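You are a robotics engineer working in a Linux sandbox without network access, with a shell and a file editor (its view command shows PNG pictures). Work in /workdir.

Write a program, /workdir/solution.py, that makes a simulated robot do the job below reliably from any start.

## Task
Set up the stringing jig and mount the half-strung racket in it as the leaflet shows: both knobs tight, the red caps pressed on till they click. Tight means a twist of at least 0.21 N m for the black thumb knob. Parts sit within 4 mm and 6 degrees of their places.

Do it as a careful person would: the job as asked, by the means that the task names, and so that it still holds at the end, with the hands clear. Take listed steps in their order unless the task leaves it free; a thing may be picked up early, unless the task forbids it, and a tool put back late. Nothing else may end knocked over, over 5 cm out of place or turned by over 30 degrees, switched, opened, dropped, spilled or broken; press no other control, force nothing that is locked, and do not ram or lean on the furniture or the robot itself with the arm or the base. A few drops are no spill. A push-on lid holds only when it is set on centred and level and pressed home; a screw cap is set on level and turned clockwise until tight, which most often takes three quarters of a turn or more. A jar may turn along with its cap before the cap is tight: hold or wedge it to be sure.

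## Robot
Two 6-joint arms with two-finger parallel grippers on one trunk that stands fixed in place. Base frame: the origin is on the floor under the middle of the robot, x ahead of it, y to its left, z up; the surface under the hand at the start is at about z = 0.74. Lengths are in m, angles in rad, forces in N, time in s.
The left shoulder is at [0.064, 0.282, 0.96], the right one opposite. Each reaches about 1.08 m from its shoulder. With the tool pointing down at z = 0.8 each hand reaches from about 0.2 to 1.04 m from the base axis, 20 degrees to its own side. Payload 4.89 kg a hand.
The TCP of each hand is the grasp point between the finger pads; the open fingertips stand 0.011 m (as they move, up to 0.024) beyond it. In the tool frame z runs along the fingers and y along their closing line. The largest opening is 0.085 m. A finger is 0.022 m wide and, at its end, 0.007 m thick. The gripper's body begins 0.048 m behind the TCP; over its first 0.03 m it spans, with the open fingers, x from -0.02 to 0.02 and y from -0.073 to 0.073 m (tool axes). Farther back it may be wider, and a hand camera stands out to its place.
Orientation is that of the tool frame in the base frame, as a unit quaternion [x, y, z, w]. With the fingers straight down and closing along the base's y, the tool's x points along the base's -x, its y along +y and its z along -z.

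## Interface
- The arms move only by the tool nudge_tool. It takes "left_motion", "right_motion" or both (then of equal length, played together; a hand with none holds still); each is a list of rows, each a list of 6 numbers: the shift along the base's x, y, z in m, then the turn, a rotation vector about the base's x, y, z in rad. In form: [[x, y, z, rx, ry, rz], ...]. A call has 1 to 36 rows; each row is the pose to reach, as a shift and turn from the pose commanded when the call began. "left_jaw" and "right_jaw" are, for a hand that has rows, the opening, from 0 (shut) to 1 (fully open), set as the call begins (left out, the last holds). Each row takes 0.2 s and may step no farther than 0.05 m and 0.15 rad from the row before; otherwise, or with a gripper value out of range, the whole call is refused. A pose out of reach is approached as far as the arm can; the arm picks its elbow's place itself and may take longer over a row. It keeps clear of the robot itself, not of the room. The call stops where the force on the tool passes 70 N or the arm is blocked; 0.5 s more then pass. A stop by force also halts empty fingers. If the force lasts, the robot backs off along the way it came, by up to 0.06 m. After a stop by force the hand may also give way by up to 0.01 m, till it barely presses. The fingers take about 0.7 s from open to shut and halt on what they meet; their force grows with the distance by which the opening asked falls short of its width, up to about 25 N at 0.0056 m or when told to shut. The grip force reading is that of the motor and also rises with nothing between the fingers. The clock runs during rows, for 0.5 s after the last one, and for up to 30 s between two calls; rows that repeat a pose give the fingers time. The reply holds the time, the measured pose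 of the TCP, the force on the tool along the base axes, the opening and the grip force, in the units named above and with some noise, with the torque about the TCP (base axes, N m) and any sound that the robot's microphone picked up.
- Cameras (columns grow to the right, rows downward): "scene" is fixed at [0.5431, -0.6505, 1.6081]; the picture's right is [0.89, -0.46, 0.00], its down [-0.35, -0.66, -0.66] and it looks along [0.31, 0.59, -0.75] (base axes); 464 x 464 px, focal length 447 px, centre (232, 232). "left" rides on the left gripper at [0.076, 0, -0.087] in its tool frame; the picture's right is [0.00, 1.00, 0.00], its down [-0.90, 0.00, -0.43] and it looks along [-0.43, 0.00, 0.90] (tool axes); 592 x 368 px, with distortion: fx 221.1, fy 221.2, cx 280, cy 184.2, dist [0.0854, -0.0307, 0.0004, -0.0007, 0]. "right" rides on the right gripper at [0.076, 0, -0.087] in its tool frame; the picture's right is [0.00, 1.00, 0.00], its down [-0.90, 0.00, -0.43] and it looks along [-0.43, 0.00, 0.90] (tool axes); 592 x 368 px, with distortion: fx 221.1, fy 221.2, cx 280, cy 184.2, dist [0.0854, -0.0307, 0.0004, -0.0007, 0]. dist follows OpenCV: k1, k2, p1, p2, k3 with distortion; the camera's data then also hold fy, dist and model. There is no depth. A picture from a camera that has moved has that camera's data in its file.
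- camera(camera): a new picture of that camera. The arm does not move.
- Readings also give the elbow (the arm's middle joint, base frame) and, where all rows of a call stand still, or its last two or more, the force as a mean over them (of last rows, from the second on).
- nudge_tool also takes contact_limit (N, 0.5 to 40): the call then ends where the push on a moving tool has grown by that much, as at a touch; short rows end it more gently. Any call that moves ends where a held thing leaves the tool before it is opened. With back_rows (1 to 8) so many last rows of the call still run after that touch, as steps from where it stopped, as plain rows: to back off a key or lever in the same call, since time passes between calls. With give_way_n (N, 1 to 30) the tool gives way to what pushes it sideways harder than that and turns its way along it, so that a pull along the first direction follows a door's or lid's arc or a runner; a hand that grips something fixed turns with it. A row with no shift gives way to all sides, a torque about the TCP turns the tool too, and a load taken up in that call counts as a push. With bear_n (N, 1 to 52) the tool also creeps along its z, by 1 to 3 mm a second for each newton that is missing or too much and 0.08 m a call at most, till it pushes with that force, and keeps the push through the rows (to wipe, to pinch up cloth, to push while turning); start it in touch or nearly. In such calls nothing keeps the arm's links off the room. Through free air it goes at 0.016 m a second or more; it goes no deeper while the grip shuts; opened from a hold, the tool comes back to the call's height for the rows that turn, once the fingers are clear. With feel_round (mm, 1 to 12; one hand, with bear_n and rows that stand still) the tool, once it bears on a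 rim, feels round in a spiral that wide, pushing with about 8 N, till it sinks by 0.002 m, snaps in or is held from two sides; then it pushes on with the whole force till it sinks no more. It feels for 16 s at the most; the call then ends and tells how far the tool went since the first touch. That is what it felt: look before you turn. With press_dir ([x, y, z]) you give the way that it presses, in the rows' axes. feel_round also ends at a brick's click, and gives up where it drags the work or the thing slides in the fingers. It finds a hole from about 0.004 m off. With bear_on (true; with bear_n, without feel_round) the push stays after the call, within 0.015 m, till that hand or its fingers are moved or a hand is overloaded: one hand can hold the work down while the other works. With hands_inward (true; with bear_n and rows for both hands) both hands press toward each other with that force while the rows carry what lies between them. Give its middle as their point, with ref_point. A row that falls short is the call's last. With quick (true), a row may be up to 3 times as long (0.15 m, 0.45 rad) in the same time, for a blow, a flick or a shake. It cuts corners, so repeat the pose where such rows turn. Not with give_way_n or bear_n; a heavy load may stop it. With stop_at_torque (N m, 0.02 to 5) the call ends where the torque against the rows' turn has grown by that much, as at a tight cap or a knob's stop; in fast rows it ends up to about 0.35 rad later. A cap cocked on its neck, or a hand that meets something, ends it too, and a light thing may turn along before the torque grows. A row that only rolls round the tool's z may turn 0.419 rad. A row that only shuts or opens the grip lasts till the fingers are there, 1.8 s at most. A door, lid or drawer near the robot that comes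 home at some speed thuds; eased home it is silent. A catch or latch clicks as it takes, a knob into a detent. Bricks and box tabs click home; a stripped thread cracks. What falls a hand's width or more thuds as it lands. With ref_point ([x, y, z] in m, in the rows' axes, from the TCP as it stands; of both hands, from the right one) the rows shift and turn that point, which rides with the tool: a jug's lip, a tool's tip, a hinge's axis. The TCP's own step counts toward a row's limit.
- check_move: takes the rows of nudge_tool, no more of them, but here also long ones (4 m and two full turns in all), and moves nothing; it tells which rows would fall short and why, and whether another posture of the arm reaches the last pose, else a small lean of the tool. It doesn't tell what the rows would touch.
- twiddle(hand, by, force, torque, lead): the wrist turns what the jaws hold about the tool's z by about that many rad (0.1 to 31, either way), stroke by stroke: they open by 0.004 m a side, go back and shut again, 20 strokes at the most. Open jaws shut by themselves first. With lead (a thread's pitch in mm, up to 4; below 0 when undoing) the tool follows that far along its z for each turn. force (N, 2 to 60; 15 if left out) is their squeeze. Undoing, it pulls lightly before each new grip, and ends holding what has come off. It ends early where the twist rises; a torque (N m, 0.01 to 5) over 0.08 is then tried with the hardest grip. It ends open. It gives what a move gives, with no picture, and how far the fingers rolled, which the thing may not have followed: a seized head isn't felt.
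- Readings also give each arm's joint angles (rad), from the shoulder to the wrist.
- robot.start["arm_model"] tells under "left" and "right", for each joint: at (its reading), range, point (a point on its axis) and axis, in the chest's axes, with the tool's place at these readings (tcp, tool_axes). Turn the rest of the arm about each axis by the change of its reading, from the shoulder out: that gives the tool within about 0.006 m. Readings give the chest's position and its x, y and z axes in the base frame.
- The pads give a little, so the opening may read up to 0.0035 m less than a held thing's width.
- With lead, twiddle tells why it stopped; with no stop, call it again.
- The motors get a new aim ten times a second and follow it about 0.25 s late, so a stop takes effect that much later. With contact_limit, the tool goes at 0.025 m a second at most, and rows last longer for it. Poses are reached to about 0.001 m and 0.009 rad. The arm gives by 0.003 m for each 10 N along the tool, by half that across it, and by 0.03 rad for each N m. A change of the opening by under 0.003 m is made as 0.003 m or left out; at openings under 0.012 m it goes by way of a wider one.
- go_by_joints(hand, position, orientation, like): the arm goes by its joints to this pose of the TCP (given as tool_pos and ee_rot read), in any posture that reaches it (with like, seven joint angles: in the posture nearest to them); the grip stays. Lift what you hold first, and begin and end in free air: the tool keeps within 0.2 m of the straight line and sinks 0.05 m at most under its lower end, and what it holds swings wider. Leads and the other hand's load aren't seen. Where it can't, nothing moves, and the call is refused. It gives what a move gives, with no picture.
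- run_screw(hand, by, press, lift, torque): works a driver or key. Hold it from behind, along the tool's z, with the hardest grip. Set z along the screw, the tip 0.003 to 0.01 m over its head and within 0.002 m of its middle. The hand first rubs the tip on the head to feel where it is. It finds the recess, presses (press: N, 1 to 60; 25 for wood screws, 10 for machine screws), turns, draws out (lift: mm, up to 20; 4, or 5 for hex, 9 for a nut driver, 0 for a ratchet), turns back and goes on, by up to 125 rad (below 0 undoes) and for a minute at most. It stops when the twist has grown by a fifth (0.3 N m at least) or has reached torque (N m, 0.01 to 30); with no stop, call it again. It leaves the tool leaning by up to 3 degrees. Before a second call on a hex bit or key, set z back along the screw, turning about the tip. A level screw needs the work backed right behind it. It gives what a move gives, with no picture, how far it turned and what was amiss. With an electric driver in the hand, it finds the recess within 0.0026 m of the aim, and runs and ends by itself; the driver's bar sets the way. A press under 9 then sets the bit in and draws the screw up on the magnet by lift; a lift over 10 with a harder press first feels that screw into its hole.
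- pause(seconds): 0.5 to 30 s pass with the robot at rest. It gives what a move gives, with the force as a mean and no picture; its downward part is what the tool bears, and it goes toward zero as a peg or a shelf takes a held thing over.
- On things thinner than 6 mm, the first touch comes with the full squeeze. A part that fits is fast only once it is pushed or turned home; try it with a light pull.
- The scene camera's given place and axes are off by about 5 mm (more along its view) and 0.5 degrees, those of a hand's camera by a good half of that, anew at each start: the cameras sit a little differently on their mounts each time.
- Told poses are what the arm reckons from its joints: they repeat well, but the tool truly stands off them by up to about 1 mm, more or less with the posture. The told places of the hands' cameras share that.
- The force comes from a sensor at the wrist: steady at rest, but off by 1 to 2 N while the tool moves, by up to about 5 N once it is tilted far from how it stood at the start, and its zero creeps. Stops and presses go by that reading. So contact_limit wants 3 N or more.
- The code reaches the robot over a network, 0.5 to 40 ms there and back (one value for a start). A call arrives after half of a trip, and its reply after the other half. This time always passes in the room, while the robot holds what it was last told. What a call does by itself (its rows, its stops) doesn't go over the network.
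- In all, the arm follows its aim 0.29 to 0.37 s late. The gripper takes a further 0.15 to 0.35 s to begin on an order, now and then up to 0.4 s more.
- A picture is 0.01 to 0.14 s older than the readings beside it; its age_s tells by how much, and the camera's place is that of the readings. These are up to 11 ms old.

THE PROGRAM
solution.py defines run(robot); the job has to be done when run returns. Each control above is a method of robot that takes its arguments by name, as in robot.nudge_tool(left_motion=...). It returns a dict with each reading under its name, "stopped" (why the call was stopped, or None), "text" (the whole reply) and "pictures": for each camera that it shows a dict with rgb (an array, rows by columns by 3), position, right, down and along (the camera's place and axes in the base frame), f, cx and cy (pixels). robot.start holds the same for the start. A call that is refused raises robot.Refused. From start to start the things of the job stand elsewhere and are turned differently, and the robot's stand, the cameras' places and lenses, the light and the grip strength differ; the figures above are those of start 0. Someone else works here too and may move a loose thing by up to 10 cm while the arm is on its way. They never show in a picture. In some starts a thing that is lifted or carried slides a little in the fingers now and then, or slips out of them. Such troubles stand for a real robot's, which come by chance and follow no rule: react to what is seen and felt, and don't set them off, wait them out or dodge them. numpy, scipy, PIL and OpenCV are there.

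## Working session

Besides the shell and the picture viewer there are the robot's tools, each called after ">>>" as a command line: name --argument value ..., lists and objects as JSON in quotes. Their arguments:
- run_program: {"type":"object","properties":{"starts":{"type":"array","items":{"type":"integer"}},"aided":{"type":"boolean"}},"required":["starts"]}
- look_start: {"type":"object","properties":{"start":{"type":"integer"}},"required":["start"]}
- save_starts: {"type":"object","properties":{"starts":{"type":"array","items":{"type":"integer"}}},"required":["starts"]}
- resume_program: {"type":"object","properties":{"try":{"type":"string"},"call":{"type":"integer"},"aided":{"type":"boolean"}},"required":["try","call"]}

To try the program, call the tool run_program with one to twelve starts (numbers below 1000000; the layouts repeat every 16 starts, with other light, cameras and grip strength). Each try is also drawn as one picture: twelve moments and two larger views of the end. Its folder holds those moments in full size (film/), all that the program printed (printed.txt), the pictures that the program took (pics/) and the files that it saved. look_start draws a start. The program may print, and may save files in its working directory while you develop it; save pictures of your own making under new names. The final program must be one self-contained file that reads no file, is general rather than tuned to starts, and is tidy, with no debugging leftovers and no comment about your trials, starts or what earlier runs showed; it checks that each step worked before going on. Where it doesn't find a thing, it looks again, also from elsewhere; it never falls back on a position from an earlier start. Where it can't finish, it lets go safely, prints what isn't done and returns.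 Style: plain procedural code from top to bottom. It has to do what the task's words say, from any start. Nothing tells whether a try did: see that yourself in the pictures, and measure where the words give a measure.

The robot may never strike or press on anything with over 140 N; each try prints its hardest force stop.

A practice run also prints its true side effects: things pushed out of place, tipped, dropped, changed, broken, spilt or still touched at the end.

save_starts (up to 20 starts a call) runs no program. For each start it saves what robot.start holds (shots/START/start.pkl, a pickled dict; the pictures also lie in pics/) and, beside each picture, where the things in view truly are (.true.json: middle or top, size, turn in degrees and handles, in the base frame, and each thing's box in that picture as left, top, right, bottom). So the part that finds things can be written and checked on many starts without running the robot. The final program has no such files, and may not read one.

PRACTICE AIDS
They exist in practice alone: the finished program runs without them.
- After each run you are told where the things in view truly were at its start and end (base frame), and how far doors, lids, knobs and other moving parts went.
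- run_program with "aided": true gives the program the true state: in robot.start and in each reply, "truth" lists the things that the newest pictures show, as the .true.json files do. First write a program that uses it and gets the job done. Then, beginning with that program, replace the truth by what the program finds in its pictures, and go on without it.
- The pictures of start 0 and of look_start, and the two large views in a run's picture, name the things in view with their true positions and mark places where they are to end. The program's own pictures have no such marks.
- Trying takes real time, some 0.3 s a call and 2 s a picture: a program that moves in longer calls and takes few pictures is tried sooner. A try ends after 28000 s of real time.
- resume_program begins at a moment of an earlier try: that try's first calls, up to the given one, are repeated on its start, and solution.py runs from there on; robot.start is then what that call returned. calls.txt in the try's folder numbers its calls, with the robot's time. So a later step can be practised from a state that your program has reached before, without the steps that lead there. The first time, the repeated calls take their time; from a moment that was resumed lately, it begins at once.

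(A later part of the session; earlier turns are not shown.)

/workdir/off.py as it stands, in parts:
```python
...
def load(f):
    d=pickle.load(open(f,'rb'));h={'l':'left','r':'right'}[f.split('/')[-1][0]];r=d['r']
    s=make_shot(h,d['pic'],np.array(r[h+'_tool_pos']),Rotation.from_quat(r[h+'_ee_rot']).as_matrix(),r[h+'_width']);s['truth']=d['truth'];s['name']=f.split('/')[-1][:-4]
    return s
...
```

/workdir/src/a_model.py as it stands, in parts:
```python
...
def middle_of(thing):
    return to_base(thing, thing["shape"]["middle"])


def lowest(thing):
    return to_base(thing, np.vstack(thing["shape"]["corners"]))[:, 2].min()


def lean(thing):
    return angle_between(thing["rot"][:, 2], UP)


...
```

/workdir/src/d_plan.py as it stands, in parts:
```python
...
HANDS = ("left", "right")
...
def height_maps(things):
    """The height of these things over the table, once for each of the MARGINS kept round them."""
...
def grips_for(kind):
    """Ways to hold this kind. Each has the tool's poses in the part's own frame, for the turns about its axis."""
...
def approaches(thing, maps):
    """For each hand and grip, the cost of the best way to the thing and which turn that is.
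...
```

```bash
cd /workdir && cat src/d_plan.py && cat t3.py && cat off.py
```

```text
# ---------------------------------------------------------------- planning grips

HANDS = ("left", "right")
DOWN = np.diag([-1.0, 1.0, -1.0])
SHOULDER = {"left": np.array([0.06, 0.42, 0.96]), "right": np.array([0.06, -0.42, 0.96])}
OUTWARD = {"left": 1, "right": -1}
REACH = 0.806
ROLL_LIMIT = 2.95
TRAVEL = TABLE + 0.128
GAP = 0.004
MARGINS = (0.0015, 0.003, 0.005, 0.008, 0.012)
CROWDING = (np.inf, 2.0, 0.9, 0.3, 0.1, 0.0)
REGRIP_COST = 1.2
CELL = 0.001
MAP_CORNER = np.array([0.5, -0.75])
MAP_SIZE = (800, 1600)

# For each kind: the width gripped, and the height above its foot at which the fingertips pass its axis.
GRIPS = {"end post": (0.04, 0.039), "side post": (0.028, 0.028), "shaft rest": (0.03, 0.042), "clamp": (0.014, 0.033),
         "disc": (0.042, 0.002), "knob": (0.032, 0.005), "cap": (0.03, 0.004), "awl": (0.014, 0.062),
         "spool": (0.048, 0.004), "racket": (0.0075, -0.22)}


def wrist(hand, pos, fingers):
    """The arm for a tool at pos that points along fingers: its two wrist joints, the forearm's end and its axis."""
    joint = pos - 0.242 * fingers
    x, y = (joint[..., k] - SHOULDER[hand][k] for k in (0, 1))
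    heading = np.arctan2(y, x) + OUTWARD[hand] * np.arcsin(np.minimum(1, 0.134 / np.hypot(x, y)))
    across = np.stack([-np.sin(heading), np.cos(heading), 0 * heading], -1)
    axis = unit(np.cross(fingers, across))
    return joint, joint - 0.1 * axis, joint - 0.1 * axis + 0.134 * OUTWARD[hand] * across, axis


def roll_of(hand, pos, rot):
    axis = wrist(hand, pos, rot[..., 2])[3]
    return np.arctan2((axis * rot[..., 1]).sum(-1), -(axis * rot[..., 0]).sum(-1))


def with_roll(hand, pos, fingers, roll):
    axis = wrist(hand, pos, fingers)[3]
    x = np.sin(roll) * np.cross(axis, fingers) - np.cos(roll) * axis
    return np.column_stack([x, np.cross(fingers, x), fingers])


def stretch(hand, pos, rot):
    """How far the arm is stretched at these poses; 9 where the wrist, the wall or the table forbids a pose."""
    joint, inner, forearm, _ = wrist(hand, pos, rot[..., 2])
    allowed = ((abs(roll_of(hand, pos, rot)) < ROLL_LIMIT) & (np.minimum(joint, inner)[..., 2] > TABLE + 0.1)
               & (np.maximum(forearm, joint + 0.02)[..., 1] < ROOM["wall"] - 0.055))
    return np.where(allowed, np.linalg.norm(forearm - SHOULDER[hand], axis=-1), 9)


def skin(solids, gap):
    """Points all over the surface of these solids."""
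    points = []
    for is_round, _, low, high in solids:
        if is_round:
            points += [ring(UP * z, high[0], gap)[0] for z in np.arange(low[2], high[2] + gap, 2 * gap)]
        else:
            ticks = [np.linspace(a, b, int(np.ceil((b - a) / gap)) + 1) for a, b in zip(low, high)]
            cloud = np.stack(np.meshgrid(*ticks), -1).reshape(-1, 3)
            points.append(cloud[((cloud == low) | (cloud == high)).any(1)])
    return np.vstack(points)


BODY_SKIN = skin(HAND_BODY, 0.008)
BALL = 0.065 * unit(np.vstack([ring(UP * z, 1, 0.3)[0] for z in (0, -0.5, -1.2, -4)]))


def height_maps(things):
    """The height of these things over the table, once for each of the MARGINS kept round them."""
    flat, tall = np.full(MAP_SIZE, TABLE, np.float32), np.zeros(MAP_SIZE, np.float32)
    solids = [(to_base(thing, corners), thing["kind"]) for thing in things for corners in thing["shape"]["corners"]]
    for corners, kind in sorted(solids, key=lambda solid: solid[0][:, 2].max()):
        top = corners[:, 2].max()
        cells = np.round((corners[:, :2] - MAP_CORNER) / CELL).astype(np.int32)[:, ::-1]
        is_flat = kind in ("board", "jig") and top < TABLE + PLATE + 0.002
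        cv2.fillConvexPoly(flat if is_flat else tall, cv2.convexHull(cells.copy()), float(top))
    tall[:, int((min(ROOM["wall"], 0.84) - 0.005 - MAP_CORNER[1]) / CELL):] = 2
    flat = cv2.dilate(flat, np.ones((5, 5))) + 0.0008
    discs = [cv2.getStructuringElement(cv2.MORPH_ELLIPSE, (2 * round(margin / CELL) + 1,) * 2) for margin in MARGINS]
    return np.array([np.maximum(flat, cv2.dilate(tall, disc) + margin) for disc, margin in zip(discs, MARGINS)])


def clearance(maps, points):
    """How many of the MARGINS all these points keep, all the way straight up."""
    x, y = np.clip((points[:, :2] - MAP_CORNER) / CELL + 0.5, 0, np.array(MAP_SIZE) - 1).astype(int).T
    return int((maps[:, x, y] <= points[:, 2]).all(1).sum())


@functools.cache
def grips_for(kind):
    """Ways to hold this kind. Each has the tool's poses in the part's own frame, for the turns about its axis."""
    width, height = GRIPS[kind]
    if kind == "racket":
        options = [(width, height + slide, side * tilt, [90 - 90 * side]) for slide in (0, -0.02) for side in (1, -1)
                   for tilt in (90, 80, 100, 70, 110)]
    else:
        tilts = [0] + [side * tilt for tilt in (8, 15, 22, 30, 38, 45, 55) for side in (1, -1)]
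        faces = [(width, [90, 270]), (0.03, [0, 180])] if kind == "clamp" else [(width, range(0, 360, 10))]
        options = [(width, height, tilt, spins) for width, spins in faces for tilt in tilts]
    grips = []
    for width, height, tilt, spins in options:
        if kind == "racket":
            crossing, slant = (0, 0, fingertip(width) - 0.0052), abs(tilt) - 90
        else:
            crossing, slant = (0.005 * np.clip(tilt / 15, -1, 1), 0, fingertip(width)), tilt
            height = max(height, 0.0022 + 0.006 * np.sin(np.radians(abs(tilt))))
        rots = np.array([yaw(spin) @ pitch(-tilt) @ DOWN for spin in spins])
        fingers = finger_solids(width + 2 * GAP)
        points = np.vstack([skin(fingers[:4] + finger_solids(width)[:2], 0.004), skin(fingers[4:], 0.007), BODY_SKIN])
        grips.append(dict(width=width, tilt=tilt, rots=rots, places=UP * height - rots @ crossing, points=points,
                          cost=(slant / 35) ** 2 + 0.1 * (tilt < 0)))
    return grips


def approaches(thing, maps):
    """For each hand and grip, the cost of the best way to the thing and which turn that is.
    Without maps, nothing is taken to be in the way."""
    grips = grips_for(thing["kind"])
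    costs, turns = np.full((len(HANDS), len(grips)), np.inf), np.zeros((len(HANDS), len(grips)), int)
    rise = UP * max(0, TRAVEL - lowest(thing))
    for (side, hand), (number, grip) in itertools.product(enumerate(HANDS), enumerate(grips)):
        if thing.get("screwed") and grip["tilt"]:
            continue
        pos, rot = to_base(thing, grip["places"]), thing["rot"] @ grip["rots"]
        slant = np.degrees(np.arccos(np.clip(-rot[:, 2, 2], -1, 1)))
        span = np.maximum(stretch(hand, pos, rot), stretch(hand, pos + rise, rot) - 0.004)
        effort = 0.1 * abs(roll_of(hand, pos, rot)) + 0.3 * ramp(span, 0.77, REACH) + 0.3 * (slant / 45) ** 2
        effort[(slant > 60) | (span > REACH)] = np.inf
        for k in np.argsort(effort):
            if effort[k] >= costs[side, number]:
                break
            if maps is not None:
                arm = [BALL + point for point in wrist(hand, pos[k], rot[k, :, 2])[:3]]
                effort[k] += CROWDING[clearance(maps, np.vstack([grip["points"] @ rot[k].T + pos[k], *arm]))]
            if effort[k] < costs[side, number]:
                costs[side, number], turns[side, number] = effort[k], k
    return costs + [grip["cost"] / 2 for grip in grips], turns


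def best_carry(thing, goal, start, end):
    """The cheapest hand and grip for taking the thing to the goal, given the approaches at both ends."""
    costs = start[0] + end[0]
    best = np.unravel_index(costs.argmin(), costs.shape)
    return dict(cost=costs[best], hand=HANDS[best[0]], grip=grips_for(thing["kind"])[best[1]], thing=thing, goal=goal,
                start=start[1][best], end=end[1][best])


def tool_for(thing, grip, way):
    return to_base(thing, grip["places"][way]), thing["rot"] @ grip["rots"][way]


def parking_spots(thing, maps):
    """Places on the bare table or a board where the thing could stand for a while, well clear of all else."""
    heights = maps[0]
    square = np.ones((2 * round((thing["shape"]["high"][:, :2].max() + 0.01) / CELL) + 1,) * 2)
    level = (cv2.dilate(heights, square) - cv2.erode(heights, square) < 0.001) & (heights < TABLE + BOARD + 0.002)
    cells = np.argwhere(level[::6, ::6]) * 6
    floors = np.where(heights[tuple(cells.T)] > TABLE + BOARD / 2, TABLE + BOARD, TABLE)
    spots = np.column_stack([cells * CELL + MAP_CORNER, floors])
    spots = spots[on_table(spots, 0.045) & (spots[:, 0] < 1.0) & (spots[:, 1] > -0.5)]
    chosen = []
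    while len(spots):
        chosen.append(spots[0])
        spots = spots[np.linalg.norm(spots - spots[0], axis=1) > 0.05]
    return [dict(make_thing(thing["kind"], spot, yaw(spin)), parked=True) for spot in chosen
            for spin in ((0, 90) if thing["kind"] == "clamp" else (0,))]


def plan_move(thing, goal, things):
    """The first carry on the thing's way to the goal: straight there, or to a place where it is gripped anew."""
    maps = height_maps([other for other in things if other is not thing])
    start, end = approaches(thing, maps), approaches(goal, maps)
    best = best_carry(thing, goal, start, end)

    def by_way_of(spot, maps):
        halfway = approaches(spot, maps)
        first, second = best_carry(thing, spot, start, halfway), best_carry(spot, goal, halfway, end)
        detour = 0.5 * np.linalg.norm(spot["pos"] - middle_of(thing))
        return dict(first, cost=first["cost"] + second["cost"] + detour + REGRIP_COST)

    if best["cost"] > start[0].min() + end[0].min() + REGRIP_COST and thing["kind"] not in ("racket", "awl"):
        for hope in sorted((by_way_of(spot, None) for spot in parking_spots(thing, maps)), key=cost_of)[:25]:
            if hope["cost"] < best["cost"] - 0.1:
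                best = min(best, by_way_of(hope["goal"], maps), key=cost_of)
    return best


def cost_of(plan):
    return plan["cost"]
from off import *
exec(open('src/d_plan.py').read())
def seats(jig):
    S=lambda k,xy,z,rot=LEVEL,**kw:dict(make_thing(k,to_base(jig,np.array([*xy,z])),jig['rot']@rot),**kw)
    return ([S('end post',p,PLATE) for p in RODS[::-1]]+[S('side post',p,PLATE) for p in SIDE_PINS]+[S('shaft rest',REST_PIN,PLATE)]+[S('clamp',p,PLATE) for p in BRACKETS]
      +[S('racket',(0,0),0.076,yaw(90)@pitch(90))]+[S('disc',p,0.081) for p in RODS]+[dict(S('knob',p,0.093),**{'screwed':True}) for p in RODS]+[S('cap',p,0.081) for p in SIDE_PINS]+[S('awl',AWL_HOLDER,0.02),S('spool',SPOOL_PIN,PLATE)])
for a in sys.argv[1:]:
    f='v/known_%s.pkl'%a
    if not os.path.exists(f):
        S,known=survey('runs/007_start'+a,False);pickle.dump((known,ROOM),open(f,'wb'))
    known,room=pickle.load(open(f,'rb'));ROOM.update(room)
    known+=[stand_of(t) for t in known if t['kind']=='awl']
    t0=time.time();out=[]
    for goal in seats(known[0]):
        for k in range(3):
            plans=[plan_move(t,goal,[o for o in known if not(o['kind']=='awl stand' and 0)]) for t in known if t['kind']==goal['kind'] and not t.get('placed')]
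            if not plans: break
            p=min(plans,key=lambda p:p['cost'])
            if p['cost']==np.inf: out.append('%s FAIL'%goal['kind']);break
            out.append('%s %s%d %.1f%s'%(goal['kind'].split()[0],p['hand'][0].upper(),p['grip']['tilt'],p['cost'],'' if p['goal'] is goal else '@%.2f,%.2f'%tuple(p['goal']['pos'][:2])))
            p['thing'].update(pos=p['goal']['pos'],rot=p['goal']['rot'],placed=p['goal'] is goal)
            if p['goal'] is goal:break
    print(a,'%.0fs'%(time.time()-t0),' | '.join(out))
import os;os.environ['OPENBLAS_NUM_THREADS']='1'
import pickle,sys,time,glob
exec(''.join(open('src/%s.py'%n).read() for n in('a_model','b_vision','c_find')))
np.set_printoptions(precision=4,suppress=True,linewidth=170)
LOG=[]
def load(f):
    d=pickle.load(open(f,'rb'));h={'l':'left','r':'right'}[f.split('/')[-1][0]];r=d['r']
    s=make_shot(h,d['pic'],np.array(r[h+'_tool_pos']),Rotation.from_quat(r[h+'_ee_rot']).as_matrix(),r[h+'_width']);s['truth']=d['truth'];s['name']=f.split('/')[-1][:-4]
    return s
def draw(s,things,sc=2,gamma=0.8):
    im=cv2.resize(np.clip(255*(s['image'][:,:,::-1]/255)**gamma*np.where(s['free'],1,0.6)[...,None],0,255).astype(np.uint8),None,fx=sc,fy=sc,interpolation=cv2.INTER_CUBIC)
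    for t in things:
        P,_=outline(t,viewpoint(s)[0]);P=P[unhidden(s,P,[o for o in things if o is not t])]
        for u,v in project(s,P): cv2.circle(im,(int((u+.5)*sc),int((v+.5)*sc)),1 if sc>2 else 0,(0,255,0),-1)
    return im
def tile(ims,cols,out='v/a.png'):
    h=max(i.shape[0] for i in ims);w=max(i.shape[1] for i in ims)
    M=np.zeros((h*((len(ims)+cols-1)//cols),w*cols,3),np.uint8)
    for k,i in enumerate(ims):M[k//cols*h:k//cols*h+i.shape[0],k%cols*w:k%cols*w+i.shape[1]]=i
    cv2.imwrite(out,M)
NAMES={'cap':'red','spool':'purple','awl':'yellow','side post':'blue side','shaft rest':'green','clamp':'brass','disc':'white','knob':'black','end post':'silver'}
def cmp(t,truth):
    c=[x for x in truth if x['name'].startswith(NAMES[t['kind']])]
    if not c: return ''
    x=min(c,key=lambda x:np.linalg.norm(x['centre']-middle_of(t)))
    d=(middle_of(t)-x['centre'])*1000
    return 'err %s tilt %d'%(d.round(1),x['tilt']) if np.linalg.norm(d)<45 else 'no truth near'
def report(f,truth,known):
    for k,(n,_) in PARTS.items():
        g=[t for t in f if t['kind']==k]
        rej=[t['score'] for t in LOG if t['kind']==k and not overlaps(t,f)]
        bad=[]
        for t in g:
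            c=[x for x in truth if x['name'].startswith(NAMES[k])]
            if len(c)==n:
                x=min(c,key=lambda x:np.linalg.norm(x['centre']-middle_of(t)));e=np.linalg.norm(x['centre']-middle_of(t))
                if e>0.0035 or abs(x['tilt']-min(lean(t),180-lean(t)))>6: bad.append('BAD %.0fmm lean %.0f/%d %s'%(e*1000,lean(t),x['tilt'],middle_of(t).round(3)))
        print('%s:%s%s%s%s'%(k.split()[0],','.join('%.0f'%(100*t['score']) for t in g),'/%.0f'%(100*max(rej)) if rej else '',' MISSING' if len(g)<n else '',' '.join(bad)),end='  ')
    print()
def survey(d,show=True):
    for h in MOUNT: MOUNT[h][:]=0;CAST[h][:]=0
    S=[load(f) for f in sorted(glob.glob(d+'/[rl]??.pkl'),key=lambda f:f[-6:])]
    truth=S[0]['truth'];t0=time.time()
    C=[S[4:7],S[11:14]]
    jig=find_jig(C[0])
    for sh in C: j=calibrate(jig,sh)
    find_table_ends(S,j)
    known=[j,find_leaflet(S,j)]+find_slabs('board','wood',BOARD,S)+find_slabs('cloth','blue',0.06,S)
    r=find_racket(S,[j]);print(ROOM['front'].round(3),(ROOM['wall']-j['pos'][1]).round(3),[k['kind'][0] for k in known],'racket',r and middle_of(r))
    if r: known.append(r)
    LOG.clear();f=find_parts({k:v[0] for k,v in PARTS.items()},S,known)
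    report(f,truth,known);known+=f
    print('time %.0f'%(time.time()-t0))
    if show: tile([draw(S[k],known) for k in(0,1,3,7,8,9)],2)
    return S,known
if __name__=='__main__':
    for a in sys.argv[1:]: print('=====',a);survey(a)
```

```bash
cd /workdir && cat lib0.py && cat solution.py | tail -60; ls v | head -50
```

```text
import numpy as np, cv2, pickle, time
from scipy.spatial.transform import Rotation as Rot
np.set_printoptions(precision=4,suppress=True,linewidth=150)
DOWN=np.array([[-1.,0,0],[0,1,0],[0,0,-1]])
CAM=np.array([0.076,0,-0.0865]); ALONG=np.array([-0.43,0,0.903])
S={}
def init(robot):
    S['robot']=robot; S['last']=robot.start
def Rz(a): return Rot.from_rotvec([0,0,np.radians(a)]).as_matrix()
def Ry(a): return Rot.from_rotvec([0,np.radians(a),0]).as_matrix()
def Rx(a): return Rot.from_rotvec([np.radians(a),0,0]).as_matrix()
def meas(h):
    r=S['last'];return np.array(r[h+'_tool_pos']),Rot.from_quat(r[h+'_ee_rot']).as_matrix()
def ik(h,p,R):
    side=1 if h=='right' else -1
    base=np.array([0.06,-0.42*side,0.96]);P5=p-0.242*R[:,2];d=P5-base
    q1=np.arctan2(d[1],d[0])-side*np.arcsin(0.134/np.hypot(d[0],d[1]))
    e=np.array([np.cos(q1),np.sin(q1),0]);n=np.array([-e[1],e[0],0])
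    a5=np.cross(R[:,2],n);a5/=np.linalg.norm(a5);W=P5-0.1*a5
    return np.hypot((W-base)@e,W[2]-base[2]),np.arctan2(a5@R[:,1],-a5@R[:,0]),W
def move(h,p,R=None,jaw=None,step=0.045,rstep=0.14,hold=0,**kw):
    p0,R0=meas(h); p=np.array(p,float)
    if R is None:R=R0
    if ik(h,p,R)[0]>0.812: print('FAR',h,p,ik(h,p,R))
    rv=Rot.from_matrix(R@R0.T).as_rotvec()
    n=max(1,int(np.ceil(max(np.linalg.norm(p-p0)/step,np.linalg.norm(rv)/rstep))))
    rows=[list((p-p0)*k/n)+list(rv*k/n) for k in range(1,n+1)]
    rows+= [rows[-1]]*hold
    a={h+'_motion':rows}
    if jaw is not None:a[h+'_jaw']=jaw
    r=S['robot'].nudge_tool(**a,**kw);S['last']=r
    if r['stopped']: print('stopped',r['stopped'])
    elif np.linalg.norm(meas(h)[0]-p)>0.003: print('short',h,p,meas(h)[0])
    return r
def snap(c,name=None):
    r=S['robot'].camera(camera=c)
    p=r['pictures'][c]
    if name: pickle.dump(dict(pic=p,truth=r.get('truth'),r={k:v for k,v in S['last'].items() if k!='pictures'},text=r['text']),open(name+'.pkl','wb'))
    return p
def view(h,target,R,d,name=None,up=0.3):
    dirn=R@(ALONG+up*np.array([0.903,0,0.43]));dirn/=np.linalg.norm(dirn)
    p=np.array(target)-d*dirn-R@CAM
    move(h,p,R,hold=1)
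    print(name,p,ik(h,p,R)[:2],S['last'][h+'_joint angles'][-1])
    return snap(h,name)
import numpy as np, cv2, pickle, time
from scipy.spatial.transform import Rotation as Rot
np.set_printoptions(precision=4,suppress=True,linewidth=150)
DOWN=np.array([[-1.,0,0],[0,1,0],[0,0,-1]])
CAM=np.array([0.076,0,-0.0865]); ALONG=np.array([-0.43,0,0.903])
S={}
def init(robot):
    S['robot']=robot; S['last']=robot.start
def Rz(a): return Rot.from_rotvec([0,0,np.radians(a)]).as_matrix()
def Ry(a): return Rot.from_rotvec([0,np.radians(a),0]).as_matrix()
def Rx(a): return Rot.from_rotvec([np.radians(a),0,0]).as_matrix()
def meas(h):
    r=S['last'];return np.array(r[h+'_tool_pos']),Rot.from_quat(r[h+'_ee_rot']).as_matrix()
def ik(h,p,R):
    side=1 if h=='right' else -1
    base=np.array([0.06,-0.42*side,0.96]);P5=p-0.242*R[:,2];d=P5-base
    q1=np.arctan2(d[1],d[0])-side*np.arcsin(0.134/np.hypot(d[0],d[1]))
    e=np.array([np.cos(q1),np.sin(q1),0]);n=np.array([-e[1],e[0],0])
    a5=np.cross(R[:,2],n);a5/=np.linalg.norm(a5);W=P5-0.1*a5
    return np.hypot((W-base)@e,W[2]-base[2]),np.arctan2(a5@R[:,1],-a5@R[:,0]),W
def move(h,p,R=None,jaw=None,step=0.045,rstep=0.14,hold=0,**kw):
    p0,R0=meas(h); p=np.array(p,float)
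    if R is None:R=R0
    if ik(h,p,R)[0]>0.812: print('FAR',h,p,ik(h,p,R))
    rv=Rot.from_matrix(R@R0.T).as_rotvec()
    n=max(1,int(np.ceil(max(np.linalg.norm(p-p0)/step,np.linalg.norm(rv)/rstep))))
    rows=[list((p-p0)*k/n)+list(rv*k/n) for k in range(1,n+1)]
    rows+= [rows[-1]]*hold
    a={h+'_motion':rows}
    if jaw is not None:a[h+'_jaw']=jaw
    r=S['robot'].nudge_tool(**a,**kw);S['last']=r
    if r['stopped']: print('stopped',r['stopped'])
    elif np.linalg.norm(meas(h)[0]-p)>0.003: print('short',h,p,meas(h)[0])
    return r
def snap(c,name=None):
    r=S['robot'].camera(camera=c)
    p=r['pictures'][c]
    if name: pickle.dump(dict(pic=p,truth=r.get('truth'),r={k:v for k,v in S['last'].items() if k!='pictures'},text=r['text']),open(name+'.pkl','wb'))
    return p
def view(h,target,R,d,name=None,up=0.3):
    dirn=R@(ALONG+up*np.array([0.903,0,0.43]));dirn/=np.linalg.norm(dirn)
    p=np.array(target)-d*dirn-R@CAM
    move(h,p,R,hold=1)
    print(name,p,ik(h,p,R)[:2],S['last'][h+'_joint angles'][-1])
    return snap(h,name)
def run(robot):
    init(robot)
    k=[0]
    def shot(h,p,R,**kw):
        k[0]+=1
        move(h,p,R,hold=2,**kw); snap(h,h[0]+'%02d'%k[0])
    D=DOWN
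    move('left',[0.55,0.45,1.05],D)
    for p,yaw,t in (([0.70,-0.43,0.92],0,0),([0.86,-0.43,0.92],0,0),([0.86,-0.22,0.92],0,0),([0.70,-0.2,0.92],0,0),([0.80,-0.08,0.9],-70,0),([0.82,0.0,0.9],0,0),([0.84,-0.06,0.9],80,0)):
        shot('right',p,Rz(yaw)@Ry(-t)@D)
    move('right',[0.55,-0.45,1.05],D)
    for p,yaw,t in (([0.72,0.40,0.92],0,0),([0.92,0.54,0.92],0,0),([1.0,0.42,0.92],0,15),([0.92,0.30,0.92],0,0),([0.80,0.15,0.9],70,0),([0.82,0.08,0.9],0,0),([0.84,0.15,0.9],-80,0)):
        shot('left',p,Rz(yaw)@Ry(-t)@D)
a.png
b.png
c.png
jig.pkl
jig9.pkl
jig9b.pkl
known_16.pkl
known_20.pkl
known_21.pkl
known_23.pkl
o1.txt
o2.txt
```

View /workdir/start0/pics/000_scene.png

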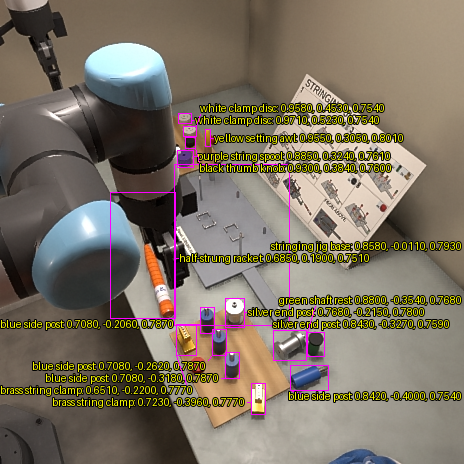

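```bash
cd /workdir && cat > t4.py <<'EOF'
from off import *
exec(open('src/d_plan.py').read())
for a in sys.argv[1:]:
    known,room=pickle.load(open('v/known_%s.pkl'%a,'rb'));ROOM.update(room)
    print(a,ROOM,known[0]['pos'])
    for t in known:
        if t['kind'] in PARTS and lean(t)>10:
            maps=height_maps([o for o in known if o is not t])
            c0,_=approaches(t,None);c,_=approaches(t,maps)
            print(t['kind'],middle_of(t),'axis',t['rot'][:,2].round(2),'low %.4f'%lowest(t))
            g=grips_for(t['kind'])
            for s in (0,1):
                print('  ',HANDS[s],' '.join('%d:%.1f/%.1f'%(gg['tilt'],x,y) for gg,x,y in zip(g,c0[s],c[s]) if x<99))
EOF
python t4.py 16 20 23
```

```text
16 {'front': np.float64(0.5800000000000001), 'wall': np.float64(0.6280000000000012)} [0.8578 0.0358 0.74  ]
side post [ 0.8413 -0.4     0.7555] axis [ 1.   -0.06  0.01] low 0.7413
   left 
   right 
end post [ 0.8426 -0.3274  0.7602] axis [ 1.    0.1  -0.02] low 0.7400
   left 
   right 
20 {'front': np.float64(0.5840000000000001), 'wall': np.float64(0.6800000000000013)} [0.8575 0.0859 0.74  ]
disc [0.9944 0.5037 0.7515] axis [ 0.31 -0.01  0.95] low 0.7394
   left 30:0.6/0.6 -30:0.9/1.0 38:0.7/0.7 -38:1.0/1.0 45:0.9/1.0 -45:1.3/1.3 55:1.5/2.5 -55:1.8/1.9
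   right 
disc [0.9818 0.6152 0.7514] axis [0.01 0.28 0.96] low 0.7397
   left 45:1.0/1.6 -45:1.2/1.7 55:1.6/1.6 -55:1.7/1.7
   right 
side post [ 0.7414 -0.3926  0.7546] axis [ 0.1 -1.  -0. ] low 0.7407
   left 
   right 38:1.1/inf -38:1.3/inf 45:1.2/inf -45:1.4/inf 55:1.5/inf -55:1.7/inf
side post [ 0.8419 -0.3135  0.7541] axis [ 0.99  0.12 -0.  ] low 0.7403
   left 
   right 
23 {'front': np.float64(0.5800000000000001), 'wall': np.float64(0.6280000000000012)} [0.8579 0.0357 0.74  ]
shaft rest [ 0.817  -0.4408  0.7536] axis [ 0.92 -0.38  0.06] low 0.7401
   left 
   right 55:1.8/inf -55:2.1/inf
cap [0.8581 0.5654 0.7512] axis [-0.03  0.25  0.97] low 0.7389
   left 38:0.8/inf -38:0.9/inf 45:1.1/inf -45:1.2/inf 55:1.6/inf -55:1.7/inf
   right 
knob [1.022  0.4623 0.7552] axis [ 1.   -0.03  0.02] low 0.7392
   left 
   right 
clamp [ 0.6161 -0.2412  0.7752] axis [-0.29  0.01  0.96] low 0.7401
   left 0:0.0/0.0 8:0.1/0.1 -8:0.1/0.1 15:0.2/0.2 -15:0.3/0.3 22:0.4/0.4 30:0.7/0.7 38:1.0/1.0 0:0.2/0.2 8:0.2/0.2 -8:0.3/0.3 15:0.3/0.3 -15:0.3/0.3 22:0.4/0.4 -22:0.4/0.4 30:0.6/0.6 -30:0.6/0.6 38:0.9/0.9 -38:0.9/0.9 45:1.2/1.2 -45:1.2/1.2 55:1.7/1.7 -55:1.7/1.7
   right 0:0.1/0.1 8:0.2/0.2 -8:0.2/0.2 15:0.3/0.3 -15:0.2/0.2 22:0.5/0.5 -22:0.3/0.3 30:0.7/0.7 -30:0.5/0.5 38:1.0/1.1 -38:0.8/0.8 45:1.3/1.4 -45:1.1/1.4 55:1.8/inf -55:1.6/inf 0:0.1/0.1 8:0.2/0.2 -8:0.2/0.2 15:0.3/0.3 -15:0.2/0.2 22:0.5/0.5 -22:0.3/0.3 30:0.7/0.7 -30:0.5/0.5 38:1.0/1.0 -38:0.8/0.8 45:1.3/1.3 -45:1.1/1.1 55:1.8/1.8 -55:1.6/1.6
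```

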